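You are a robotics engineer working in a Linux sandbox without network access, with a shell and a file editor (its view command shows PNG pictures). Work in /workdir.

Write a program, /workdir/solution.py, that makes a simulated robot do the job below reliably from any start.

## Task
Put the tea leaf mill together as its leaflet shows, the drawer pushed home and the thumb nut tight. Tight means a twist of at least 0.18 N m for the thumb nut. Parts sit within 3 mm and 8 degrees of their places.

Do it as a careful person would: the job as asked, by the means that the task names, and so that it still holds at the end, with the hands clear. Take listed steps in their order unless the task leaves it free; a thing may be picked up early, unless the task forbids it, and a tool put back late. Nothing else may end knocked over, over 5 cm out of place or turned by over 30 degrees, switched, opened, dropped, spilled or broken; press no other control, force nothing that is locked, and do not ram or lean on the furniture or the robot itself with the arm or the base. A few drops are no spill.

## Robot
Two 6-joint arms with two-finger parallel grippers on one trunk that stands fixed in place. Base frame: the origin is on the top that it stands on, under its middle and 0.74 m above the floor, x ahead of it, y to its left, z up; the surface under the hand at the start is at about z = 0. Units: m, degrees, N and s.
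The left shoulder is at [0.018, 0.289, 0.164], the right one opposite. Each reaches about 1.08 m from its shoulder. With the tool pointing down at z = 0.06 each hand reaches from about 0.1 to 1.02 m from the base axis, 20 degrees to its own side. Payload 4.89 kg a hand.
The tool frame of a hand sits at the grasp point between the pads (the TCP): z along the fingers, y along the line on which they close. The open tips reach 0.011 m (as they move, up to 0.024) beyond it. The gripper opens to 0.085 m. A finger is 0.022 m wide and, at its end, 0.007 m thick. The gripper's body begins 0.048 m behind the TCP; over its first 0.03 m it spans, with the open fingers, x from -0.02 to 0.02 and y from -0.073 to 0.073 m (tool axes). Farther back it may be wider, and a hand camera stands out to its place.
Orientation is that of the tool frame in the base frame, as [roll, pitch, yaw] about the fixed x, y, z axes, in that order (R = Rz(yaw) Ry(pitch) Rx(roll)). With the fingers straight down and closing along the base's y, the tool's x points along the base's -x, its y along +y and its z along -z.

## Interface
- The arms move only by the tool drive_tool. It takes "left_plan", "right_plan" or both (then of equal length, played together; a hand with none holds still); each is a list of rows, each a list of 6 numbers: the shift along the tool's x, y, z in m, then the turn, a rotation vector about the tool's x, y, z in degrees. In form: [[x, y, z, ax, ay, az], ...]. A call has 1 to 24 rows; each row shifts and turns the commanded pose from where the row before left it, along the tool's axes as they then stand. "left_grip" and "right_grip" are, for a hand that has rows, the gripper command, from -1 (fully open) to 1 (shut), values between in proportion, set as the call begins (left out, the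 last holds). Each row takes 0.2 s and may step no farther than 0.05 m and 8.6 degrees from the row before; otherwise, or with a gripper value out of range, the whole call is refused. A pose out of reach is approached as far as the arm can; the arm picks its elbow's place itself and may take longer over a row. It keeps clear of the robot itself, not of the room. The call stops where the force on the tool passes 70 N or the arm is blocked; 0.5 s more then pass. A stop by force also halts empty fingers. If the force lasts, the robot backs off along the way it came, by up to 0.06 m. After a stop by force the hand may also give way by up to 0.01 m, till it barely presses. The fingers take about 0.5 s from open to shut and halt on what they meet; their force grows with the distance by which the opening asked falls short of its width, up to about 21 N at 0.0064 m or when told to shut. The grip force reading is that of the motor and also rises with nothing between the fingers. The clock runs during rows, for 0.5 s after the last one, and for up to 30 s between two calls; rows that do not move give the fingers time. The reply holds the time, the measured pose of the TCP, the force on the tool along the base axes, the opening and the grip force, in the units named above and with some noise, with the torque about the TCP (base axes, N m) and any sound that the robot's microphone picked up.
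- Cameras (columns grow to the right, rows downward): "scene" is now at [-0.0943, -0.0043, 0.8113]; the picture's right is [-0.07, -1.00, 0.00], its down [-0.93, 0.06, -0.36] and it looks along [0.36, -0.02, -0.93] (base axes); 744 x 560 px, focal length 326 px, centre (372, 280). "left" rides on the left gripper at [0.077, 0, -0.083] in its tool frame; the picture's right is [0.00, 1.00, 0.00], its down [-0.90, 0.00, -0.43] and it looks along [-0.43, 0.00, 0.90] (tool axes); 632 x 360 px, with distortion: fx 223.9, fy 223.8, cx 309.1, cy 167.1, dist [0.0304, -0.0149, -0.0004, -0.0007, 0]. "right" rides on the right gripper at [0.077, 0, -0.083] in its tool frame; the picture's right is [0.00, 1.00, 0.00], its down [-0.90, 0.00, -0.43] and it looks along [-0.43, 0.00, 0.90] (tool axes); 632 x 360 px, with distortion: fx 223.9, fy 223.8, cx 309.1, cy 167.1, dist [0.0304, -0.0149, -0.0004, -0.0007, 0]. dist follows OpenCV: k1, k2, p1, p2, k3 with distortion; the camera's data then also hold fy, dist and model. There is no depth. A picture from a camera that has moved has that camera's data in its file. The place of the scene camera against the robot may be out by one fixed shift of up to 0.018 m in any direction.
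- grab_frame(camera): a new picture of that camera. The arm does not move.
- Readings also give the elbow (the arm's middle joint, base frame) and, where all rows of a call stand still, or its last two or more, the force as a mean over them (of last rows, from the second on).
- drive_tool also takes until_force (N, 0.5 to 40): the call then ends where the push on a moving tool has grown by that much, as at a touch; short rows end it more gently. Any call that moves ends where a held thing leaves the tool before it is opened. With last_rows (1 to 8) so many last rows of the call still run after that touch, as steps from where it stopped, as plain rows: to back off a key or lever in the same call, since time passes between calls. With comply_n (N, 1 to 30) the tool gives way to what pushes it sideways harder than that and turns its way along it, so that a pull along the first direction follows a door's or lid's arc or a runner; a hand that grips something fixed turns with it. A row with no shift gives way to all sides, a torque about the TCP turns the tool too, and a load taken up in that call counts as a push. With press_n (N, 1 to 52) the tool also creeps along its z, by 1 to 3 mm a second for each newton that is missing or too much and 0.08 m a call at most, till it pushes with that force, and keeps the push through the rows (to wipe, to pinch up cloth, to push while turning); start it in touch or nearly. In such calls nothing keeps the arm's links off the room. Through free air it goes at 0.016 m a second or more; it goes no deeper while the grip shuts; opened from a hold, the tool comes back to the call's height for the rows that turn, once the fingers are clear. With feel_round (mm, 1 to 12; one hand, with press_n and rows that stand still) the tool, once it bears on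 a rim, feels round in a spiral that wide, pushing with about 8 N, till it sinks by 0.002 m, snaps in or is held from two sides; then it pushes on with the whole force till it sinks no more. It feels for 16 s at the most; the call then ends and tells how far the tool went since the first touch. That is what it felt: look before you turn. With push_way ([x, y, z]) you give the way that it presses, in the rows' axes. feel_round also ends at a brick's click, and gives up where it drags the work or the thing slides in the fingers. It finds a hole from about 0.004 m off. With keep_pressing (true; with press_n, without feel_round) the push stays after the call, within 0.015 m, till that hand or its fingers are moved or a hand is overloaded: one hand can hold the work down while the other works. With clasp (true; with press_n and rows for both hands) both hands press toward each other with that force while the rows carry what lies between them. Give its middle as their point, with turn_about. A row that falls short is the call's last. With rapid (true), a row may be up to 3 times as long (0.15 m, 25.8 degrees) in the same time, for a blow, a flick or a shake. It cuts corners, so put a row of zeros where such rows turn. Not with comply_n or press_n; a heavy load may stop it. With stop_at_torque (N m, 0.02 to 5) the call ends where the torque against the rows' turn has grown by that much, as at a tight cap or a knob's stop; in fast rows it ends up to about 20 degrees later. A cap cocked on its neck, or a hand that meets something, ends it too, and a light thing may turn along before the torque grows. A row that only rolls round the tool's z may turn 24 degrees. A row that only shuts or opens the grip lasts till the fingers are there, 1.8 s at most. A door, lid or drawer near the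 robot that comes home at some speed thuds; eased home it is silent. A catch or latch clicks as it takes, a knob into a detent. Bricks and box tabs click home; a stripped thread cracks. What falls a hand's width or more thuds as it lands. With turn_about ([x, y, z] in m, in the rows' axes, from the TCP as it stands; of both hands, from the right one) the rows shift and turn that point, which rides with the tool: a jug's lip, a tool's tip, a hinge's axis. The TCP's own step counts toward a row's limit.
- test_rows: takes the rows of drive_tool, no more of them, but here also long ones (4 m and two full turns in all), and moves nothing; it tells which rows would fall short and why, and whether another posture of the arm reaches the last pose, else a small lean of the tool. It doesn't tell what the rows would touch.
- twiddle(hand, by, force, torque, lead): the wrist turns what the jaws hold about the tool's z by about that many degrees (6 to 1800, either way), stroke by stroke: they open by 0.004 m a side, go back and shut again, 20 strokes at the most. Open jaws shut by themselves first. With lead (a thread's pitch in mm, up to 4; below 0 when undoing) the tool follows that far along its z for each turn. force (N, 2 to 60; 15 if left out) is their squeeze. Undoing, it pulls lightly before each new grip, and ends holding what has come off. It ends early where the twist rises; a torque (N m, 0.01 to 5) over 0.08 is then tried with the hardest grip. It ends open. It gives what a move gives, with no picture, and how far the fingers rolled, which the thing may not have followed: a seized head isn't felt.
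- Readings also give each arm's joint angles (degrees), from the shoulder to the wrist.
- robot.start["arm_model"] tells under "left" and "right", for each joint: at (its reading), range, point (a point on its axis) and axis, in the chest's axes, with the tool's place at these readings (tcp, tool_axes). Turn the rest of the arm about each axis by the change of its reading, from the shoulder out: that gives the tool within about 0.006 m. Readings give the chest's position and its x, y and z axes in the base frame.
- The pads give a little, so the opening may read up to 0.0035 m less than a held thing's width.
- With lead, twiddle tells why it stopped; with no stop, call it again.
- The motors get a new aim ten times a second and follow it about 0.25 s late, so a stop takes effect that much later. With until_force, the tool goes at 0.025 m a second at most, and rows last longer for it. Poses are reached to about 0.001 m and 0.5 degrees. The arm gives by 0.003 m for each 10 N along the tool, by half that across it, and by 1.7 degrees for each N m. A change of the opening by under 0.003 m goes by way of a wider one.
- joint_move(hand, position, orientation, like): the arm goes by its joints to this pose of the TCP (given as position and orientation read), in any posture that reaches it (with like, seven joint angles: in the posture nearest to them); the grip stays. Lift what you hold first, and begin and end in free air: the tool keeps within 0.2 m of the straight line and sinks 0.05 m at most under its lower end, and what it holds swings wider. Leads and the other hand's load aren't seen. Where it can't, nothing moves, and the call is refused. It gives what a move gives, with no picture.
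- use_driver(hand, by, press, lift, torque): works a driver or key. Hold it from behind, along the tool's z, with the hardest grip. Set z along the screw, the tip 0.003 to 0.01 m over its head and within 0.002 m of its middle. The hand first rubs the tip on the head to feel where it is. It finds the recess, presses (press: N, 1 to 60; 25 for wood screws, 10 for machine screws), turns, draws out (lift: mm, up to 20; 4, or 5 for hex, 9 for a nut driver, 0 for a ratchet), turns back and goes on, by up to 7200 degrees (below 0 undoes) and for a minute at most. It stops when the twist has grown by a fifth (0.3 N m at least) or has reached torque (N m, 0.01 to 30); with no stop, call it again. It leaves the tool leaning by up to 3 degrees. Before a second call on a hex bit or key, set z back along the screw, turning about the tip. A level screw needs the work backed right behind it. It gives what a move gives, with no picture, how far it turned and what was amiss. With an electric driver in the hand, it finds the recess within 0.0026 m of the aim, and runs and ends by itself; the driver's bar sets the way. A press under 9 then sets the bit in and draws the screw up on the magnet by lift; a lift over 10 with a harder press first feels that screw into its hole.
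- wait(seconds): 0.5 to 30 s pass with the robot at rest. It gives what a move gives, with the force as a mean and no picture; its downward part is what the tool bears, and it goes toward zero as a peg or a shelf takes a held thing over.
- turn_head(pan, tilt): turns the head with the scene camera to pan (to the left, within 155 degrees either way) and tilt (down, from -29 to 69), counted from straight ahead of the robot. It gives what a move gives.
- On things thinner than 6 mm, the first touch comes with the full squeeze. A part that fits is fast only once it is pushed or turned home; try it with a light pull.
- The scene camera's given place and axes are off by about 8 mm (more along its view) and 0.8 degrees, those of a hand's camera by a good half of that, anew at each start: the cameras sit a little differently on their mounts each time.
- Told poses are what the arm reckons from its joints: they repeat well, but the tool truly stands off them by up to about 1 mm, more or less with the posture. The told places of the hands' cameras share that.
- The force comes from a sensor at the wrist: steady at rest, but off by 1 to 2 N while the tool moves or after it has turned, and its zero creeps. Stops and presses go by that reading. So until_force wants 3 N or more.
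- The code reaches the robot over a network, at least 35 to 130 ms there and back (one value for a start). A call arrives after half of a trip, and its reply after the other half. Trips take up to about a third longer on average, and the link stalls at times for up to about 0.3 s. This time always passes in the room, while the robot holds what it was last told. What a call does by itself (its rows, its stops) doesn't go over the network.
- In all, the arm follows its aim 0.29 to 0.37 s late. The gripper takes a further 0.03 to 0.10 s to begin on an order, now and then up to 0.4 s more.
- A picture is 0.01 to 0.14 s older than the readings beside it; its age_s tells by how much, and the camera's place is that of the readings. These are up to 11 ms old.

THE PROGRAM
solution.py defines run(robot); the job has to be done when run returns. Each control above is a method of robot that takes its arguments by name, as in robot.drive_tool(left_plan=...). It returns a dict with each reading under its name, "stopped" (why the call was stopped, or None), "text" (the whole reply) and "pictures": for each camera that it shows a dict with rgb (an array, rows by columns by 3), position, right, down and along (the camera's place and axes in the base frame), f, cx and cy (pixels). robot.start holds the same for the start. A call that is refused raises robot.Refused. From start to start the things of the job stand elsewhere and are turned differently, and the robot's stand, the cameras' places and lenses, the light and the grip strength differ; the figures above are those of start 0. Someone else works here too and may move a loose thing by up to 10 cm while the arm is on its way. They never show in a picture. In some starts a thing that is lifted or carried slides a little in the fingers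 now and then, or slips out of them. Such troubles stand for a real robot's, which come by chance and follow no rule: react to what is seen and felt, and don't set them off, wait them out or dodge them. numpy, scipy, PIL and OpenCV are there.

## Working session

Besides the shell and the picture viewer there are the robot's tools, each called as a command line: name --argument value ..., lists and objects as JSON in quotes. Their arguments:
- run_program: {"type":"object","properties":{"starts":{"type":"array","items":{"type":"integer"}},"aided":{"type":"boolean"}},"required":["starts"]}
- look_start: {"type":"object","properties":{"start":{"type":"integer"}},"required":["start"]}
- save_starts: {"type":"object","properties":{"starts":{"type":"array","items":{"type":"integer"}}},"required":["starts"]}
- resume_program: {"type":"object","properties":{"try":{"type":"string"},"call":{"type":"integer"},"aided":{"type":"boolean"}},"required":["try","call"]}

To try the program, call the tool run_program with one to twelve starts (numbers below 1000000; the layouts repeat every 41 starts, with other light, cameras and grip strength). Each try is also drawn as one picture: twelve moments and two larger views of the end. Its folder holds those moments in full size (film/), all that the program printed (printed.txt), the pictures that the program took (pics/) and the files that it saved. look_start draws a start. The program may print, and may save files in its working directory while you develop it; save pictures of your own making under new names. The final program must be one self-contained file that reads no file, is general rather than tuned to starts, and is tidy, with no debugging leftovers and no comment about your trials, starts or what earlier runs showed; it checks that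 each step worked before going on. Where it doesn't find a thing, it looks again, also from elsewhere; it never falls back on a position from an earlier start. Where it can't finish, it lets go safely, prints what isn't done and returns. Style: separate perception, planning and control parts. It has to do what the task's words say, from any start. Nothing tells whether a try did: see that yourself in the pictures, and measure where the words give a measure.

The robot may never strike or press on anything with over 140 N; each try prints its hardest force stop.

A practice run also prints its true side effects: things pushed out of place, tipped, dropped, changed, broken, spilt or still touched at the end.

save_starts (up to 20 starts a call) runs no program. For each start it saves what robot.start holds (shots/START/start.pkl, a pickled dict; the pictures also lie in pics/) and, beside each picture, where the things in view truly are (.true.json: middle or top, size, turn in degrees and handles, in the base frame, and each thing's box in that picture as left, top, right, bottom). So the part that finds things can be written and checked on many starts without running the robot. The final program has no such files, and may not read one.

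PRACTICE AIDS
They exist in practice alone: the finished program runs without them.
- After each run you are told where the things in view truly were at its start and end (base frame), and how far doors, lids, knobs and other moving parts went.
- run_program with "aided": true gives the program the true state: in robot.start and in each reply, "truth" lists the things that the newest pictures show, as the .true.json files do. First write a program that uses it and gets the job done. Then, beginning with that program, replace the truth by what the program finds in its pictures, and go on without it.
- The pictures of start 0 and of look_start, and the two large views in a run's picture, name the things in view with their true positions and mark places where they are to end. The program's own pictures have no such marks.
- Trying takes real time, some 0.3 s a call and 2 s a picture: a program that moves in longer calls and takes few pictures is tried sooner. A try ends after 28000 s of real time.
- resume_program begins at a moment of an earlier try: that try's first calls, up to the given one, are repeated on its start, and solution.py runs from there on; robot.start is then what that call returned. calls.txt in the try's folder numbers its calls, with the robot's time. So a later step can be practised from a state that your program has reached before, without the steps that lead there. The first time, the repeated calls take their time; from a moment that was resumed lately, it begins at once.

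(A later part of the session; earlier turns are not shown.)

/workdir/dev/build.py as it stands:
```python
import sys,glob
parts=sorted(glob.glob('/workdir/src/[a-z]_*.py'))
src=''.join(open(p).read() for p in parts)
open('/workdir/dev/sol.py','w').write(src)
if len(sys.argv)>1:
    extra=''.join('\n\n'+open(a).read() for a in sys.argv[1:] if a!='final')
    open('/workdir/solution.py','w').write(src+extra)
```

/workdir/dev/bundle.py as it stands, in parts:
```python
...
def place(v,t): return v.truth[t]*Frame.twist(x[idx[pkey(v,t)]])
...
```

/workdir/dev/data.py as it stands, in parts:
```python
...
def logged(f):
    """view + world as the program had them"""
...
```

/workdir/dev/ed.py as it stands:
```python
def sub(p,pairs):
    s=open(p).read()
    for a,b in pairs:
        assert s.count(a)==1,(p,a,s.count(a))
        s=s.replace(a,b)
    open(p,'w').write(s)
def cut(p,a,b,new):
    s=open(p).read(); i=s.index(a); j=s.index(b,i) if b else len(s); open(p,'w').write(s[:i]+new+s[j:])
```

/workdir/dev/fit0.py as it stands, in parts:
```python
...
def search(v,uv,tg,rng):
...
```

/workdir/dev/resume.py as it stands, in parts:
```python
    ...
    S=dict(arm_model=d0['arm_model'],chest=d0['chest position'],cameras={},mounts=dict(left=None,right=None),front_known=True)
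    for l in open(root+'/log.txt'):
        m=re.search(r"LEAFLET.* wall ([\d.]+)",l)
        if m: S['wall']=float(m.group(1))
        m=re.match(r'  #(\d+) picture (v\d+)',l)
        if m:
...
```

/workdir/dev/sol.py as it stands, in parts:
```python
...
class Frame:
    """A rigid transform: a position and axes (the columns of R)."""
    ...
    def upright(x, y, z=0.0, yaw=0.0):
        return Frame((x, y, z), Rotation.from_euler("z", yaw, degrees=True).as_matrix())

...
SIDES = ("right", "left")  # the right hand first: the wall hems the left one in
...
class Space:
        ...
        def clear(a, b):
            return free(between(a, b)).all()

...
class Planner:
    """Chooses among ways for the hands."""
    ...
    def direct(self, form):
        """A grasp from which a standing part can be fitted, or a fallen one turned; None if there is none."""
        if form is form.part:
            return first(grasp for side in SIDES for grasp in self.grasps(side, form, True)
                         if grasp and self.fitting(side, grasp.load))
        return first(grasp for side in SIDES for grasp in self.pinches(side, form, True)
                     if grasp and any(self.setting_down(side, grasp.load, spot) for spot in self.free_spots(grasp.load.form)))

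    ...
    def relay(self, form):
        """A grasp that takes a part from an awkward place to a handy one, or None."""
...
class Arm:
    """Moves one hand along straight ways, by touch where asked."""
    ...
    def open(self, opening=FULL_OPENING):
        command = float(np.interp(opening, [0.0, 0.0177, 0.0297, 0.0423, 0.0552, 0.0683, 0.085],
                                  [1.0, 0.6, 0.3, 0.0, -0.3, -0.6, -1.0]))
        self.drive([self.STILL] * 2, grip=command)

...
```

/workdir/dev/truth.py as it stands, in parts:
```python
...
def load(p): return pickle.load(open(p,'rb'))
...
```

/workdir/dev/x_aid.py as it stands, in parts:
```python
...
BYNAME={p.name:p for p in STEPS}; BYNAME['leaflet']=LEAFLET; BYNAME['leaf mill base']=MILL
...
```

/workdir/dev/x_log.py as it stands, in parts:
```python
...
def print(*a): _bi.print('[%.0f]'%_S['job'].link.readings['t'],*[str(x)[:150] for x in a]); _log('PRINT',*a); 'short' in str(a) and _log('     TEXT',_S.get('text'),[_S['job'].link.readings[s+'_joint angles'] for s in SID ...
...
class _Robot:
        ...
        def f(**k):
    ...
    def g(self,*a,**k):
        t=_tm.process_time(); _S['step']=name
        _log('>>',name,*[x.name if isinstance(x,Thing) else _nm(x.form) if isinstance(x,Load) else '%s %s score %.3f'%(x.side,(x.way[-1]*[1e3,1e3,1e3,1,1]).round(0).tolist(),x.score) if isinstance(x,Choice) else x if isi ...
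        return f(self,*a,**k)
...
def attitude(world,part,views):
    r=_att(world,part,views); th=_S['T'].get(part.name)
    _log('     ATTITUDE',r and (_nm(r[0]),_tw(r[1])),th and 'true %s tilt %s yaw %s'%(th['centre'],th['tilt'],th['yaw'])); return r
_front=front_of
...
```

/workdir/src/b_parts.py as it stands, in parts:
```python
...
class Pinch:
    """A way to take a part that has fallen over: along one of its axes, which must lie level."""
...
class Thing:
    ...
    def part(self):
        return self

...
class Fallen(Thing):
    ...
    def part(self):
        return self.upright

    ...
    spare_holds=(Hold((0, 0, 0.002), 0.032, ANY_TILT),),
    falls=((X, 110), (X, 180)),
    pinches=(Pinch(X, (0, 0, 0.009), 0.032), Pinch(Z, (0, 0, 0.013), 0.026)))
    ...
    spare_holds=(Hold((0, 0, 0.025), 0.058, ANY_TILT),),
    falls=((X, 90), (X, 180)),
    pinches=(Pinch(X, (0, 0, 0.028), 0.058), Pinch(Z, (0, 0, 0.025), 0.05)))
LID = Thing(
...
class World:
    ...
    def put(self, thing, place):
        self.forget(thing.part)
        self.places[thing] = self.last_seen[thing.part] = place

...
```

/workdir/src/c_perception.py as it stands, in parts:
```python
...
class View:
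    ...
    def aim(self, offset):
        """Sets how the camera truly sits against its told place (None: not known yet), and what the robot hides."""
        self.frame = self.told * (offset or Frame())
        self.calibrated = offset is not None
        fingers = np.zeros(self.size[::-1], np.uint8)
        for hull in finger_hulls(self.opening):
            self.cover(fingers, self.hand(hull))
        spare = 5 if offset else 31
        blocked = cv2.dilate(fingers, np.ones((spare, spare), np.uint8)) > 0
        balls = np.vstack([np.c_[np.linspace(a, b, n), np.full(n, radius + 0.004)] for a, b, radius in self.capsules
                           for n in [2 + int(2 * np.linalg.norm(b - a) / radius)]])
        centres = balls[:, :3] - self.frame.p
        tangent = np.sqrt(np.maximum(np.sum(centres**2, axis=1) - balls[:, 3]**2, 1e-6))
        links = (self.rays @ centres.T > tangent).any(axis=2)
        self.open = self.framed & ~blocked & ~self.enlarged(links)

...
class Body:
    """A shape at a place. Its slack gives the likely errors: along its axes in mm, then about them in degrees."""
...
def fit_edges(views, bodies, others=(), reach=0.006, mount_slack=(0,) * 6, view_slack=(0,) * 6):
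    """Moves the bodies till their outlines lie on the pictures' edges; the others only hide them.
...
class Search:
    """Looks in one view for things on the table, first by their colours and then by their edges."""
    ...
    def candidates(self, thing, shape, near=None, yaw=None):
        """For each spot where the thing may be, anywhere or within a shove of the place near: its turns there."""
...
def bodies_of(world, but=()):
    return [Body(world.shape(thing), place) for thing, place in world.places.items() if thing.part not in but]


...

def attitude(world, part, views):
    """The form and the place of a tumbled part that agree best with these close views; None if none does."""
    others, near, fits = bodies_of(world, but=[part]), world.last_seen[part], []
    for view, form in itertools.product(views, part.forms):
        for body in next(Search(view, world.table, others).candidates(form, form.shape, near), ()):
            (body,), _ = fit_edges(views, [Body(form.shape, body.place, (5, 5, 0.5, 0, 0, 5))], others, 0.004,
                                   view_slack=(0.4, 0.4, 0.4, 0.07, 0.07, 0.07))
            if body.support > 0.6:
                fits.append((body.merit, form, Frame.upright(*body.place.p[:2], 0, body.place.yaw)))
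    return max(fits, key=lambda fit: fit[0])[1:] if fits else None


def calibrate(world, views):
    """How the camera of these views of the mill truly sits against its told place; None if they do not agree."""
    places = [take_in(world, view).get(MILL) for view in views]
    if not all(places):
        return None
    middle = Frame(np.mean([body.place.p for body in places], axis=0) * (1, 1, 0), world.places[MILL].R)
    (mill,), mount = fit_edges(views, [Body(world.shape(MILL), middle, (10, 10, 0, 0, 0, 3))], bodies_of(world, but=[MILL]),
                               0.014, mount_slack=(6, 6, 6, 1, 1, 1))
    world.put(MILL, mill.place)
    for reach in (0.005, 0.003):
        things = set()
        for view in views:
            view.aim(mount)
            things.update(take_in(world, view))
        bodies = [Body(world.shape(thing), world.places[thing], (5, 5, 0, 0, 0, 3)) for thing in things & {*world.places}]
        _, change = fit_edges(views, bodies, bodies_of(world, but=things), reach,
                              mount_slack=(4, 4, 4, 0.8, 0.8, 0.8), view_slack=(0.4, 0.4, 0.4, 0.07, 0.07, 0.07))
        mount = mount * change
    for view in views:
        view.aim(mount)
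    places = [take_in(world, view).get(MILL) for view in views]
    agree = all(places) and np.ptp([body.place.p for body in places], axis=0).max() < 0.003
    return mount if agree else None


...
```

View /workdir/m.png

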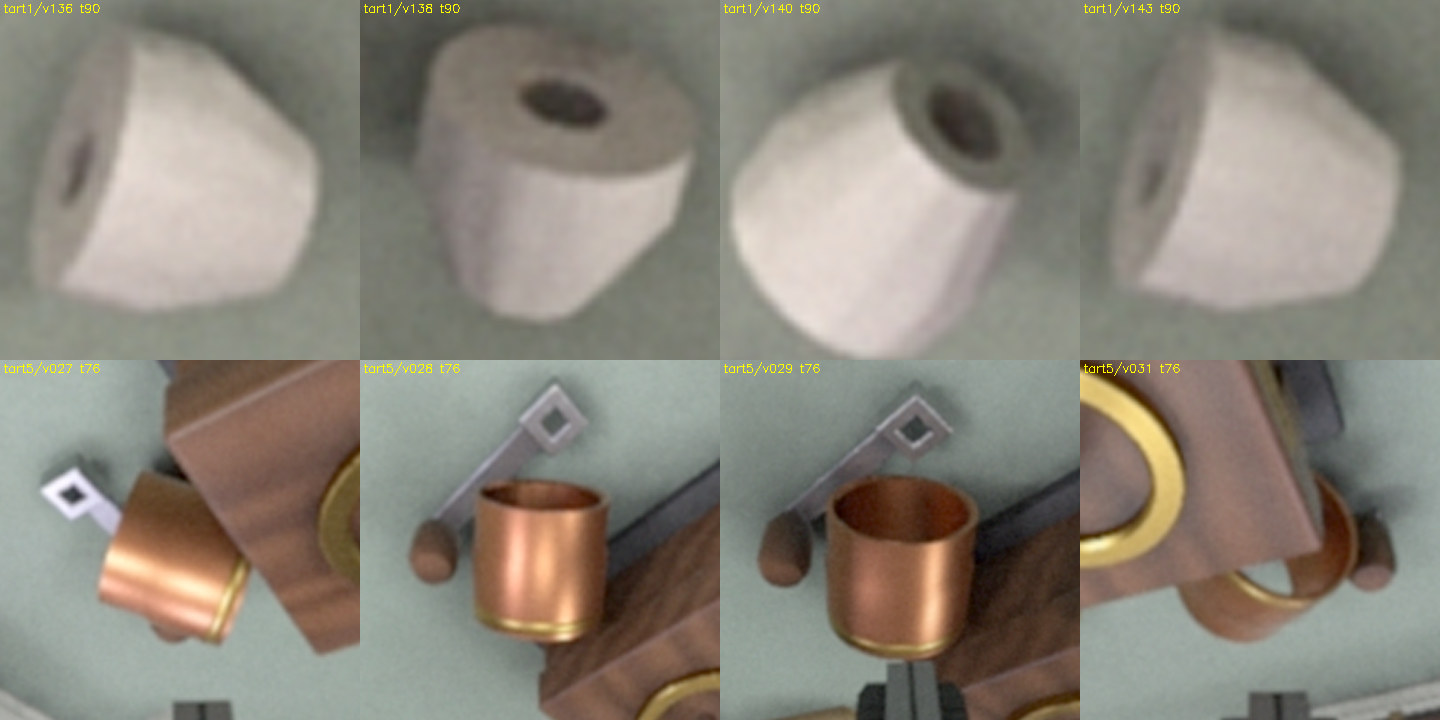

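```bash
cd /workdir && cat > /tmp/p4.py <<'EOF'
import sys; sys.path.insert(0,'/workdir/dev')
from ed import *
sub('src/b_parts.py',[('falls=((X, 110), (X, 180)),','falls=((X, 90), (X, 110), (X, 180)),'),
('''    falls=((X, 90), (X, 180)),
    pinches=(Pinch(X, (0, 0, 0.008), 0.058)''','''    falls=((X, 90), (X, 144), (X, 180)),
    pinches=(Pinch(X, (0, 0, 0.008), 0.058)''')])
cut('src/c_perception.py','def attitude(world, part, views):','def calibrate(world, views):','''def attitude(world, part, views):
    """The form and the place of a tumbled part that agree best with these close views; None if none does."""
    others, near = bodies_of(world, but=[part]), world.last_seen[part]
    guesses = [(form, body.place) for view, form in itertools.product(views, part.forms)
               for body in next(Search(view, world.table, others).candidates(form, form.shape, near), ())]
    for slack in ((5, 5, 0.5, 0, 0, 5), (5, 5, 5, 8, 8, 5)):  # flat on the table, or else leaning on something
        fits = [(form, fit_edges(views, [Body(form.shape, place, slack)], others, 0.004,
                                 view_slack=(0.4, 0.4, 0.4, 0.07, 0.07, 0.07))[0][0]) for form, place in guesses]
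        fits = [(form, body) for form, body in fits if body.support > 0.6 and body.place.lean < 25]
        if fits:
            form, body = max(fits, key=lambda fit: fit[1].merit)
            return form, Frame.upright(*body.place(form.middle)[:2], 0, body.place.yaw) * Frame(form.middle * (-1, -1, 0))
    return None


''')
EOF
python3 /tmp/p4.py && python3 dev/build.py && cat > dev/t_att.py <<'EOF'
"""attitude offline on the logged inspections"""
from data import *
import sys,re,time,sol
def nm(t): return t.name.split()[-1]+('' if t is t.part else '(%s%d)'%('XYZ'[t.axis],t.angle))
_fit=sol.fit_edges; LOG=[]
def fit(views,bodies,*a,**k):
    r=_fit(views,bodies,*a,**k)
    if len(views)>1: LOG.append((bodies[0].shape,bodies[0].slack[3],r[0][0]))
    return r
sol.fit_edges=fit
for run in sys.argv[1:]:
    cur=None; seen=set()
    for l in open(run+'/log.txt'):
        if l.startswith('>> inspect'): part=BYNAME[l[11:].strip()]; cur=[]
        m=re.search(r'picture (v\d+)',l)
        if m and cur is not None: cur.append(m.group(1))
        if l.startswith('>> ') and 'inspect' not in l and 'calibrate' not in l: cur=None
        if 'ATTITUDE' in l and cur:
            key=l[l.index('true'):]
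            if key in seen: continue
            seen.add(key)
            vs=[logged(f'{run}/{c}.pkl') for c in cur[-6:][1::2]]; W=vs[-1][1]; LOG.clear(); t0=time.time()
            r=attitude(W,part,[v for v,_ in vs]); th=vs[-1][0].raw[part]
            best={}
            for sh,loose,b in LOG:
                k=nm([f for f in part.forms if f.shape is sh][0])+'~'*bool(loose)
                if k not in best or b.merit>best[k].merit: best[k]=b
            print(run[5:],cur[-1],'true',th['tilt'],th['yaw'],'->',r and (nm(r[0]),((r[1](r[0].middle)-th['centre'])*1000).round(1).tolist(),round(r[1].yaw)),'%.0fs'%(time.time()-t0),' '.join('%s %.2f/%d'%(k,b.support,b.merit) for k,b in sorted(best.items(),key=lambda x:-x[1].merit)[:4]),flush=True)
            if r and len(sys.argv)>1 and th['tilt']>5:
                W.put(*r); l_=type('L',(),{})(); l_.readings=load(f'{run}/{cur[-1]}.pkl')['last']; W.wall=0.55
                P=Planner(W,{h:Arm(l_,h,LINK[h]) for h in SIDES}); g=P.direct(r[0]) or P.relay(r[0]); print('      grasp',g and (g.choice.side,nm(g.load.form),g.load.hold,g.choice.way[-1][3:]))
EOF
export OMP_NUM_THREADS=1; (python3 dev/t_att.py runs/031_start1 > /tmp/a.txt 2>&1 & python3 dev/t_att.py runs/031_start5 > /tmp/b.txt 2>&1; wait); cat /tmp/a.txt /tmp/b.txt | cut -c1-250
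```

```text
031_start1 v018 true 0 -2.0 -> ('lid', [-0.3, 0.1, 0.4], -2) 4s lid 0.83/346 lid(X90) 0.32/-178 lid(X144) 0.35/-179 lid(X180) 0.35/-182
031_start1 v028 true 90 -41.0 -> ('crank(X-90)', [-0.5, -0.4, -0.4], -41) 4s crank(X-90) 0.74/237 crank(X90) 0.47/-21 crank 0.23/-170 crank(Y-162) 0.27/-249
      grasp ('right', 'crank', Pinch(axis=0, point=(0.072, 0, 0.024), width=0.021), array([ 48.904, -55.   ]))
031_start1 v039 true 0 3.0 -> ('crank', [0.1, 0.4, -0.5], 4) 4s crank 0.86/335 crank(X-90) 0.42/-72 crank(X90) 0.37/-125 crank(Y-162) 0.36/-138
031_start1 v049 true 180 172.0 -> ('ring', [0.0, 0.4, -0.0], 0) 2s ring 0.78/255 ring(X90) 0.26/-193
      grasp ('right', 'ring', Hold(point=(0, 0, 0.008), width=0.048, tilts=(-32, -42), yaws=()), array([ 15., -32.]))
031_start1 v059 true 0 -1.0 -> ('drawer', [-0.7, -0.1, -0.0], -1) 8s drawer 0.86/974 drawer(X-180) 0.86/648 drawer(Y90) 0.39/-225 drawer(Y-90) 0.37/-259
031_start1 v069 true 180 -172.0 -> ('nut(X180)', [0.1, -0.1, -0.5], -1) 2s nut(X180) 0.83/187 nut 0.86/156 nut(X90) 0.48/-6
      grasp ('right', 'nut(X80)', Pinch(axis=0, point=(0, 0, 0.009), width=0.028), array([-75., -65.]))
031_start1 v083 true 90 -180.0 -> ('nut(X90)', [-0.5, 0.3, -0.0], 2) 2s nut(X90) 0.82/149 nut 0.50/-2 nut(X180) 0.45/-27
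      grasp ('right', 'nut', Pinch(axis=0, point=(0, 0, 0.009), width=0.028), array([-88.466, -55.   ]))
031_start1 v094 true 0 103.0 -> ('nut', [-0.1, 0.0, -0.5], 0) 2s nut 0.94/190 nut(X180) 0.54/24 nut(X90) 0.48/-7
031_start1 v104 true 180 -2.0 -> ('hopper(X180)', [-0.1, 0.4, 0.0], -2) 2s hopper(X180) 0.78/363 hopper 0.56/77 hopper(X90) 0.43/-59
      grasp ('right', 'hopper(X80)', Pinch(axis=0, point=(0, 0, 0.028), width=0.058), array([-30.,  35.]))
031_start1 v115 true 90 134.0 -> ('hopper(X90)', [0.0, -0.4, 0.2], -46) 2s hopper(X90) 0.79/360 hopper(X180) 0.42/-99 hopper 0.34/-208
      grasp ('left', 'hopper(X15)', Pinch(axis=0, point=(0, 0, 0.028), width=0.058), array([-136.456,  -32.   ]))
031_start1 v130 true 0 176.0 -> ('hopper', [0.2, -0.3, -0.0], 0) 2s hopper 0.80/379 hopper(X180) 0.61/134 hopper(X90) 0.33/-178
031_start1 v140 true 90 -145.0 -> ('cone(X90)', [-0.2, 0.0, 0.1], -145) 3s cone(X90) 0.89/186 cone(X110) 0.47/-11 cone(X180) 0.43/-34 cone 0.42/-35
      grasp ('right', 'cone', Pinch(axis=0, point=(0, 0, 0.009), width=0.032), array([-54.8,  35. ]))
031_start5 v021 true 0 88.0 -> ('crank', [-0.6, 0.3, -0.5], 88) 5s crank 0.82/326 crank(X-90) 0.44/-62 crank(X90) 0.43/-63 crank(Y-162) 0.41/-100
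031_start5 v031 true 76 -131.0 -> None 4s hopper(X90)~ 0.59/68 hopper(X90) 0.57/52 hopper(X180)~ 0.43/-46 hopper(X180) 0.43/-46
031_start5 v073 true 0 127.0 -> ('lid', [-0.1, -0.1, 0.4], 1) 4s lid 0.89/398 lid(X144) 0.37/-150 lid(X180) 0.35/-187 lid(X90) 0.30/-202
031_start5 v083 true 0 160.0 -> ('drawer', [-0.4, 0.6, -0.0], 160) 8s drawer 0.81/693 drawer(X-180) 0.77/379 drawer(X-90) 0.30/-250 drawer(Y-90) 0.33/-259
031_start5 v093 true 180 -47.0 -> ('ring', [-0.2, 0.9, -0.0], -1) 2s ring 0.79/291 ring(X90) 0.36/-116
      grasp ('right', 'ring', Hold(point=(0, 0, 0.008), width=0.048, tilts=(-32, -42), yaws=()), array([-90., -32.]))
031_start5 v103 true 111 -3.0 -> ('cone(X110)', [0.3, 1.4, 2.7], 0) 3s cone(X110) 0.79/126 cone(X90) 0.41/-43 cone 0.24/-64 cone(X180) 0.35/-73
      grasp ('right', 'cone(X20)', Pinch(axis=0, point=(0, 0, 0.009), width=0.032), array([-90.046, -55.   ]))
031_start5 v114 true 0 -125.0 -> ('cone', [0.4, 0.7, 0.0], 0) 3s cone 0.88/174 cone(X110) 0.40/-46 cone(X90) 0.25/-64 cone(X180) 0.30/-100
```

```bash
cd /workdir && cat > /tmp/p5.py <<'EOF'
import sys; sys.path.insert(0,'/workdir/dev')
from ed import *
sub('src/c_perception.py',[
('''    for slack in ((5, 5, 0.5, 0, 0, 5), (5, 5, 5, 8, 8, 5)):  # flat on the table, or else leaning on something
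        fits = [(form, fit_edges(views, [Body(form.shape, place, slack)], others, 0.004,''',
'''    flat, leaning = ((5, 5, 0.5, 0, 0, 5), 0.004, 0.6), ((6, 6, 6, 12, 12, 12), 0.008, 0.5)
    for slack, reach, least in (flat, leaning):
        fits = [(form, fit_edges(views, [Body(form.shape, place, slack)], others, reach,'''),
('body.support > 0.6 and body.place.lean < 25','body.support > least and body.place.lean < 25')])
EOF
python3 /tmp/p5.py && python3 dev/build.py && export OMP_NUM_THREADS=1; sed -i "s/            if key in seen: continue/            if key in seen and 'None' not in l or len(os.environ.get('ONLY',''))and os.environ['ONLY'] not in part.name: continue/" dev/t_att.py; ONLY=hopper python3 dev/t_att.py runs/031_start5 | cut -c1-250
```

```text
031_start5 v031 true 76 -131.0 -> ('hopper(X90)', [2.8, -1.3, -3.8], -140) 4s hopper(X90)~ 0.59/66 hopper(X90) 0.57/52 hopper(X180)~ 0.44/-38 hopper~ 0.45/-41
      grasp None
031_start5 v042 true 76 -131.0 -> ('hopper(X90)', [3.4, 0.9, -3.8], 37) 4s hopper(X90)~ 0.57/57 hopper(X90) 0.53/20 hopper(X180)~ 0.41/-57 hopper(X180) 0.41/-58
      grasp None
031_start5 v052 true 76 -131.0 -> ('hopper(X90)', [3.1, -1.7, -3.8], -139) 4s hopper(X90)~ 0.58/56 hopper(X90) 0.47/-15 hopper(X180)~ 0.43/-45 hopper(X180) 0.41/-62
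      grasp None
031_start5 v063 true 76 -131.0 -> ('hopper(X90)', [2.9, -0.5, -3.8], -142) 4s hopper(X90)~ 0.56/43 hopper(X90) 0.54/32 hopper(X180)~ 0.43/-44 hopper(X180) 0.41/-57
      grasp None
031_start5 v073 true 0 127.0 -> ('lid', [-0.1, -0.1, 0.4], 1) 4s lid 0.89/398 lid(X144) 0.37/-150 lid(X180) 0.35/-187 lid(X90) 0.30/-202
```

```bash
cd /workdir && python3 dev/build.py dev/x_log.py && rm -rf src_032 && cp -r src src_032
```

```text
(no output)
```

run_program --starts '[2,6,12,8,13,17,15,16,18,19,20,21]' --aided true

```text
start 2: the program ran to its end; ended at 628 s after 334 calls; force stops 0; side effects: none; picture: runs/032_start2/film.png
truly, at the start (base frame, m): leaf mill base middle [0.326, 0.04, 0.085], turned -108.0 degrees; powder drawer middle [0.156, 0.242, 0.017], turned 135.0 degrees; burr cone middle [0.404, 0.258, 0.013], turned 159.0 degrees; burr ring middle [0.303, 0.32, 0.01], turned 107.0 degrees; copper hopper middle [0.285, -0.162, 0.025], turned 157.0 degrees; hopper lid middle [0.097, -0.266, 0.011], turned -49.0 degrees; mill crank middle [0.167, 0.009, 0.018], turned -88.0 degrees; thumb nut middle [0.384, -0.14, 0.008], turned 111.0 degrees; leaflet middle [0.594, 0.205, 0.133], turned -90.0 degrees
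truly, at the end (base frame, m): leaf mill base middle [0.35, 0.065, 0.085], turned -107.0 degrees; powder drawer middle [0.33, 0.071, 0.031], turned -107.0 degrees; burr cone middle [0.349, 0.065, 0.088], turned 162.0 degrees; burr ring middle [0.349, 0.065, 0.085], turned 108.0 degrees; copper hopper middle [0.35, 0.064, 0.106], turned 156.0 degrees; hopper lid middle [0.35, 0.064, 0.136], turned -66.0 degrees; mill crank middle [0.338, 0.03, 0.165], turned -110.0 degrees; thumb nut middle [0.35, 0.065, 0.166], turned 175.0 degrees; leaflet middle [0.594, 0.205, 0.133], turned -90.0 degrees
[403] Setback: the thumb nut has moved
[628] end; calls 334 pictures 62 real 1131 s cpu 86 s

start 6: the program ran to its end; ended at 149 s after 98 calls; force stops 0; side effects: none; picture: runs/032_start6/film.png
truly, at the start (base frame, m): leaf mill base middle [0.297, 0.054, 0.085], turned 106.0 degrees; powder drawer middle [0.064, 0.196, 0.017], turned 91.0 degrees; burr cone middle [0.279, 0.243, 0.013], turned 56.0 degrees; burr ring middle [0.065, 0.091, 0.01], turned 7.0 degrees; copper hopper middle [0.277, -0.115, 0.025], turned 144.0 degrees; hopper lid middle [0.142, -0.225, 0.011], turned -124.0 degrees; mill crank middle [0.393, -0.256, 0.018], turned 179.0 degrees; thumb nut middle [0.206, -0.344, 0.008], turned -80.0 degrees; leaflet middle [0.565, 0.026, 0.133], turned -81.0 degrees
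truly, at the end (base frame, m): leaf mill base middle [0.296, 0.055, 0.085], turned 158.0 degrees; powder drawer middle [0.304, 0.074, 0.031], turned 157.0 degrees; burr cone middle [0.279, 0.243, 0.013], turned 56.0 degrees; burr ring middle [0.065, 0.091, 0.01], turned 7.0 degrees; copper hopper middle [0.277, -0.115, 0.025], turned 144.0 degrees; hopper lid middle [0.142, -0.225, 0.011], turned -124.0 degrees; mill crank middle [0.393, -0.256, 0.018], turned 179.0 degrees; thumb nut middle [0.206, -0.344, 0.008], turned -80.0 degrees; leaflet middle [0.565, 0.026, 0.133], turned -81.0 degrees
[149] Setback: the burr cone cannot be reached
[149] Setback: the burr cone cannot be reached
[149] Setback: the burr cone cannot be reached
[149] Setback: the burr cone cannot be reached
[149] Setback: the burr cone cannot be reached
[149] Setback: the burr cone cannot be reached
[149] Setback: the burr cone cannot be reached
[149] Setback: the burr cone cannot be reached
[149] Not done: burr cone, burr ring, copper hopper, hopper lid, mill crank, thumb nut
[149] end; calls 98 pictures 19 real 301 s cpu 37 s

start 12: the program ran to its end; ended at 574 s after 314 calls; force stops 0; side effects: none; picture: runs/032_start12/film.png
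truly, at the start (base frame, m): leaf mill base middle [0.335, 0.004, 0.085], turned -130.0 degrees; powder drawer middle [0.2, 0.163, 0.017], turned 96.0 degrees; burr cone middle [0.352, 0.292, 0.013], turned 129.0 degrees; burr ring middle [0.334, 0.362, 0.01], turned 17.0 degrees; copper hopper middle [0.27, -0.388, 0.025], turned -72.0 degrees; hopper lid middle [0.295, -0.172, 0.011], turned 70.0 degrees; mill crank middle [0.4, -0.18, 0.018], turned 69.0 degrees; thumb nut middle [0.107, -0.299, 0.008], turned 123.0 degrees; leaflet middle [0.584, -0.093, 0.133], turned -82.0 degrees
truly, at the end (base frame, m): leaf mill base middle [0.337, 0.003, 0.085], turned -107.0 degrees; powder drawer middle [0.317, 0.01, 0.031], turned -108.0 degrees; burr cone middle [0.337, 0.003, 0.088], turned 125.0 degrees; burr ring middle [0.336, 0.003, 0.085], turned 37.0 degrees; copper hopper middle [0.336, 0.003, 0.106], turned -76.0 degrees; hopper lid middle [0.336, 0.003, 0.136], turned 65.0 degrees; mill crank middle [0.325, -0.031, 0.165], turned -110.0 degrees; thumb nut middle [0.337, 0.003, 0.166], turned -158.0 degrees; leaflet middle [0.584, -0.093, 0.133], turned -82.0 degrees
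[574] end; calls 314 pictures 66 real 1071 s cpu 71 s

start 8: the program ran to its end; ended at 356 s after 204 calls; force stops 0; side effects: none; picture: runs/032_start8/film.png
truly, at the start (base frame, m): leaf mill base middle [0.155, -0.172, 0.085], turned -101.0 degrees; powder drawer middle [0.417, 0.049, 0.017], turned 47.0 degrees; burr cone middle [0.18, 0.1, 0.013], turned -131.0 degrees; burr ring middle [0.347, 0.21, 0.01], turned 103.0 degrees; copper hopper middle [0.285, -0.334, 0.025], turned -4.0 degrees; hopper lid middle [0.367, -0.472, 0.011], turned 172.0 degrees; mill crank middle [0.333, -0.224, 0.018], turned -119.0 degrees; thumb nut middle [0.195, -0.03, 0.008], turned -46.0 degrees; leaflet middle [0.613, 0.015, 0.133], turned -91.0 degrees
truly, at the end (base frame, m): leaf mill base middle [0.155, -0.172, 0.085], turned -101.0 degrees; powder drawer middle [0.135, -0.168, 0.031], turned -101.0 degrees; burr cone middle [0.155, -0.172, 0.088], turned -129.0 degrees; burr ring middle [0.155, -0.172, 0.085], turned 108.0 degrees; copper hopper middle [0.154, -0.172, 0.106], turned -3.0 degrees; hopper lid middle [0.154, -0.172, 0.136], turned 173.0 degrees; mill crank middle [0.333, -0.224, 0.018], turned -119.0 degrees; thumb nut middle [0.195, -0.03, 0.008], turned -46.0 degrees
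[66] Setback: stopped in row 12 (right hand): the held thing left the tool; the commanded pose is now the measured one
[356] Setback: the mill crank cannot be reached
[356] Setback: the mill crank cannot be reached
[356] Setback: the mill crank cannot be reached
[356] Setback: the mill crank cannot be reached
[356] Setback: the mill crank cannot be reached
[356] Setback: the mill crank cannot be reached
[356] Setback: the mill crank cannot be reached
[356] Setback: the mill crank cannot be reached
[356] Not done: mill crank, thumb nut
[356] end; calls 204 pictures 50 real 677 s cpu 62 s

start 13: the program ran to its end; ended at 869 s after 414 calls; force stops 0; side effects: none; picture: runs/032_start13/film.png
truly, at the start (base frame, m): leaf mill base middle [0.162, -0.009, 0.085], turned 28.0 degrees; powder drawer middle [0.2, 0.168, 0.017], turned 98.0 degrees; burr cone middle [0.368, 0.383, 0.013], turned -68.0 degrees; burr ring middle [0.381, 0.071, 0.01], turned -37.0 degrees; copper hopper middle [0.263, -0.366, 0.025], turned -31.0 degrees; hopper lid middle [0.302, -0.072, 0.011], turned 85.0 degrees; mill crank middle [0.294, -0.195, 0.018], turned 154.0 degrees; thumb nut middle [0.205, -0.139, 0.008], turned -82.0 degrees; leaflet middle [0.616, 0.087, 0.133], turned -87.0 degrees
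truly, at the end (base frame, m): leaf mill base middle [0.138, 0.048, 0.085], turned 4.0 degrees; powder drawer middle [0.14, 0.028, 0.031], turned 3.0 degrees; burr ring middle [0.138, 0.048, 0.085], turned -96.0 degrees; copper hopper middle [0.138, 0.048, 0.106], turned -48.0 degrees; hopper lid middle [0.139, 0.048, 0.136], turned 84.0 degrees; mill crank middle [0.175, 0.05, 0.165], turned 1.0 degrees; thumb nut middle [0.138, 0.048, 0.166], turned 47.0 degrees; leaflet middle [0.616, 0.087, 0.133], turned -87.0 degrees
[483] Setback: stopped in row 9 (right hand): the held thing left the tool; the commanded pose is now the measured one
[562] Setback: stopped in row 17 (right hand): the held thing left the tool; the commanded pose is now the measured one
[869] end; calls 414 pictures 87 real 1483 s cpu 121 s

start 17: the program ran to its end; ended at 581 s after 298 calls; force stops 0; side effects: none; picture: runs/032_start17/film.png
truly, at the start (base frame, m): leaf mill base middle [0.203, -0.055, 0.085], turned 56.0 degrees; powder drawer middle [0.253, 0.126, 0.017], turned 37.0 degrees; burr cone middle [0.398, 0.169, 0.013], turned 59.0 degrees; burr ring middle [0.271, 0.275, 0.01], turned 56.0 degrees; copper hopper middle [0.392, 0.01, 0.025], turned -179.0 degrees; hopper lid middle [0.403, -0.369, 0.011], turned -26.0 degrees; mill crank middle [0.338, -0.204, 0.018], turned 31.0 degrees; thumb nut middle [0.316, -0.355, 0.008], turned 52.0 degrees; leaflet middle [0.55, -0.075, 0.133], turned -92.0 degrees
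truly, at the end (base frame, m): leaf mill base middle [0.203, -0.055, 0.085], turned 56.0 degrees; powder drawer middle [0.22, -0.067, 0.031], turned 56.0 degrees; burr cone middle [0.203, -0.055, 0.088], turned 59.0 degrees; burr ring middle [0.203, -0.055, 0.085], turned 40.0 degrees; copper hopper middle [0.204, -0.055, 0.106], turned -178.0 degrees; hopper lid middle [0.203, -0.055, 0.136], turned -22.0 degrees; mill crank middle [0.224, -0.025, 0.165], turned 54.0 degrees; thumb nut middle [0.203, -0.055, 0.166], turned 44.0 degrees; leaflet middle [0.55, -0.075, 0.133], turned -92.0 degrees
[300] Setback: stopped in row 8 (right hand): the held thing left the tool; the commanded pose is now the measured one
[581] end; calls 298 pictures 64 real 1072 s cpu 71 s

start 15: the program ran to its end; ended at 840 s after 445 calls; force stops 0; side effects: none; picture: runs/032_start15/film.png
truly, at the start (base frame, m): leaf mill base middle [0.313, 0.028, 0.085], turned -161.0 degrees; powder drawer middle [0.139, 0.008, 0.017], turned -84.0 degrees; burr cone middle [0.167, 0.317, 0.013], turned -48.0 degrees; burr ring middle [0.185, 0.158, 0.01], turned 106.0 degrees; copper hopper middle [0.434, -0.231, 0.025], turned 65.0 degrees; hopper lid middle [0.207, -0.32, 0.011], turned 58.0 degrees; mill crank middle [0.301, -0.221, 0.018], turned 10.0 degrees; thumb nut middle [0.339, -0.325, 0.008], turned 143.0 degrees; leaflet middle [0.597, -0.088, 0.133], turned -87.0 degrees
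truly, at the end (base frame, m): leaf mill base middle [0.312, 0.029, 0.085], turned 166.0 degrees; powder drawer middle [0.318, 0.049, 0.031], turned 166.0 degrees; burr ring middle [0.313, 0.03, 0.085], turned 98.0 degrees; copper hopper middle [0.312, 0.03, 0.106], turned 64.0 degrees; hopper lid middle [0.312, 0.029, 0.136], turned 52.0 degrees; mill crank middle [0.277, 0.038, 0.165], turned 165.0 degrees; thumb nut middle [0.312, 0.029, 0.166], turned 34.0 degrees; leaflet middle [0.597, -0.088, 0.133], turned -87.0 degrees
[138] Setback: the powder drawer has moved
[435] Setback: the burr ring was not home
[548] Setback: stopped in row 9 (right hand): the held thing left the tool; the commanded pose is now the measured one
[840] end; calls 445 pictures 90 real 1390 s cpu 125 s

start 16: the program ran to its end; ended at 610 s after 336 calls; force stops 0; side effects: none; picture: runs/032_start16/film.png
truly, at the start (base frame, m): leaf mill base middle [0.384, -0.098, 0.085], turned 97.0 degrees; powder drawer middle [0.136, -0.179, 0.017], turned 8.0 degrees; burr cone middle [0.31, 0.201, 0.013], turned 96.0 degrees; burr ring middle [0.218, 0.01, 0.01], turned -3.0 degrees; copper hopper middle [0.27, -0.347, 0.025], turned -70.0 degrees; hopper lid middle [0.358, -0.268, 0.011], turned -174.0 degrees; mill crank middle [0.324, 0.118, 0.018], turned -23.0 degrees; thumb nut middle [0.266, -0.081, 0.008], turned -57.0 degrees; leaflet middle [0.603, -0.089, 0.133], turned -84.0 degrees
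truly, at the end (base frame, m): leaf mill base middle [0.383, -0.098, 0.085], turned 178.0 degrees; powder drawer middle [0.384, -0.077, 0.031], turned 178.0 degrees; burr cone middle [0.383, -0.098, 0.088], turned 94.0 degrees; burr ring middle [0.383, -0.098, 0.085], turned -6.0 degrees; copper hopper middle [0.383, -0.097, 0.106], turned -73.0 degrees; hopper lid middle [0.383, -0.098, 0.136], turned -177.0 degrees; mill crank middle [0.347, -0.095, 0.165], turned 175.0 degrees; thumb nut middle [0.383, -0.098, 0.166], turned -14.0 degrees; leaflet middle [0.603, -0.089, 0.133], turned -84.0 degrees
[610] end; calls 336 pictures 67 real 1041 s cpu 82 s

start 18: the program ran to its end; ended at 733 s after 371 calls; force stops 0; side effects: none; picture: runs/032_start18/film.png
truly, at the start (base frame, m): leaf mill base middle [0.182, 0.036, 0.085], turned -36.0 degrees; powder drawer middle [0.214, 0.293, 0.017], turned -56.0 degrees; burr cone middle [0.248, 0.196, 0.013], turned 55.0 degrees; burr ring middle [0.353, 0.159, 0.01], turned -12.0 degrees; hopper lid middle [0.048, -0.123, 0.011], turned -127.0 degrees; mill crank middle [0.329, -0.132, 0.018], turned -137.0 degrees; thumb nut middle [0.322, -0.221, 0.008], turned 44.0 degrees; leaflet middle [0.572, 0.068, 0.133], turned -93.0 degrees
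truly, at the end (base frame, m): leaf mill base middle [0.181, 0.037, 0.085], turned -16.0 degrees; powder drawer middle [0.175, 0.017, 0.031], turned -16.0 degrees; burr cone middle [0.18, 0.038, 0.088], turned 51.0 degrees; burr ring middle [0.181, 0.037, 0.085], turned -28.0 degrees; copper hopper middle [0.181, 0.038, 0.106], turned -144.0 degrees; hopper lid middle [0.181, 0.038, 0.136], turned -129.0 degrees; mill crank middle [0.215, 0.027, 0.165], turned -18.0 degrees; thumb nut middle [0.181, 0.037, 0.166], turned 101.0 degrees; leaflet middle [0.572, 0.068, 0.133], turned -93.0 degrees
[190] Setback: the powder drawer has moved
[733] end; calls 371 pictures 73 real 1226 s cpu 102 s

start 19: the program ran to its end; ended at 1338 s after 1158 calls; force stops 0; side effects: none; picture: runs/032_start19/film.png
truly, at the start (base frame, m): leaf mill base middle [0.364, 0.075, 0.085], turned -90.0 degrees; powder drawer middle [0.28, 0.204, 0.017], turned 111.0 degrees; burr cone middle [0.226, 0.369, 0.013], turned -18.0 degrees; burr ring middle [0.22, 0.064, 0.01], turned 94.0 degrees; copper hopper middle [0.233, -0.257, 0.025], turned 105.0 degrees; hopper lid middle [0.168, -0.348, 0.011], turned -89.0 degrees; mill crank middle [0.133, -0.091, 0.018], turned 153.0 degrees; thumb nut middle [0.291, -0.083, 0.008], turned 87.0 degrees; leaflet middle [0.584, 0.078, 0.133], turned -93.0 degrees
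truly, at the end (base frame, m): leaf mill base middle [0.354, 0.083, 0.085], turned -83.0 degrees; powder drawer middle [0.28, 0.204, 0.017], turned 111.0 degrees; burr cone middle [0.226, 0.369, 0.013], turned -18.0 degrees; burr ring middle [0.22, 0.064, 0.01], turned 94.0 degrees; copper hopper middle [0.233, -0.257, 0.025], turned 105.0 degrees; hopper lid middle [0.168, -0.348, 0.011], turned -89.0 degrees; mill crank middle [0.133, -0.091, 0.018], turned 153.0 degrees; thumb nut middle [0.291, -0.083, 0.008], turned 87.0 degrees; leaflet middle [0.584, 0.078, 0.133], turned -93.0 degrees
[210] Setback: the powder drawer gets no nearer to its seat
[365] Setback: the powder drawer gets no nearer to its seat
[534] Setback: the powder drawer gets no nearer to its seat
[686] Setback: the powder drawer gets no nearer to its seat
[858] Setback: the powder drawer gets no nearer to its seat
[1013] Setback: the powder drawer gets no nearer to its seat
[1181] Setback: the powder drawer gets no nearer to its seat
[1338] Setback: the powder drawer gets no nearer to its seat
[1338] Not done: powder drawer, burr cone, burr ring, copper hopper, hopper lid, mill crank, thumb nut
[1338] end; calls 1158 pictures 186 real 1904 s cpu 155 s

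start 20: the program ran to its end; ended at 559 s after 289 calls; force stops 0; side effects: none; picture: runs/032_start20/film.png
truly, at the start (base frame, m): leaf mill base middle [0.208, 0.067, 0.085], turned -15.0 degrees; powder drawer middle [0.168, 0.23, 0.017], turned 96.0 degrees; burr cone middle [0.332, 0.234, 0.013], turned -89.0 degrees; burr ring middle [0.35, 0.075, 0.01], turned 96.0 degrees; copper hopper middle [0.094, -0.105, 0.025], turned -121.0 degrees; hopper lid middle [0.244, -0.238, 0.011], turned -180.0 degrees; mill crank middle [0.325, -0.328, 0.018], turned -77.0 degrees; thumb nut middle [0.206, -0.14, 0.008], turned 24.0 degrees; leaflet middle [0.563, 0.033, 0.133], turned -86.0 degrees
truly, at the end (base frame, m): leaf mill base middle [0.208, 0.066, 0.085], turned -15.0 degrees; powder drawer middle [0.203, 0.046, 0.031], turned -15.0 degrees; burr cone middle [0.208, 0.066, 0.088], turned -88.0 degrees; burr ring middle [0.208, 0.066, 0.085], turned 67.0 degrees; copper hopper middle [0.208, 0.065, 0.106], turned -121.0 degrees; hopper lid middle [0.208, 0.065, 0.136], turned -172.0 degrees; mill crank middle [0.243, 0.056, 0.165], turned -16.0 degrees; thumb nut middle [0.208, 0.066, 0.166], turned 105.0 degrees; leaflet middle [0.563, 0.033, 0.133], turned -86.0 degrees
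[559] end; calls 289 pictures 58 real 974 s cpu 86 s

start 21: the program ran to its end; ended at 736 s after 377 calls; force stops 0; side effects: none; picture: runs/032_start21/film.png
truly, at the start (base frame, m): leaf mill base middle [0.208, -0.165, 0.085], turned -68.0 degrees; powder drawer middle [0.214, 0.153, 0.017], turned -171.0 degrees; burr cone middle [0.318, 0.232, 0.013], turned -59.0 degrees; burr ring middle [0.285, 0.33, 0.01], turned 38.0 degrees; copper hopper middle [0.053, -0.257, 0.025], turned 155.0 degrees; hopper lid middle [0.337, -0.311, 0.011], turned 24.0 degrees; mill crank middle [0.428, -0.071, 0.018], turned 126.0 degrees; leaflet middle [0.605, -0.061, 0.133], turned -89.0 degrees
truly, at the end (base frame, m): leaf mill base middle [0.169, -0.077, 0.085], turned -40.0 degrees; powder drawer middle [0.155, -0.092, 0.031], turned -40.0 degrees; burr cone middle [0.169, -0.077, 0.088], turned -58.0 degrees; burr ring middle [0.169, -0.078, 0.085], turned 36.0 degrees; copper hopper middle [0.169, -0.078, 0.106], turned 155.0 degrees; hopper lid middle [0.169, -0.078, 0.136], turned 24.0 degrees; mill crank middle [0.196, -0.101, 0.165], turned -41.0 degrees; thumb nut middle [0.169, -0.077, 0.166], turned 113.0 degrees
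[33] Setback: the mill has moved
[736] end; calls 377 pictures 73 real 1285 s cpu 101 s
```

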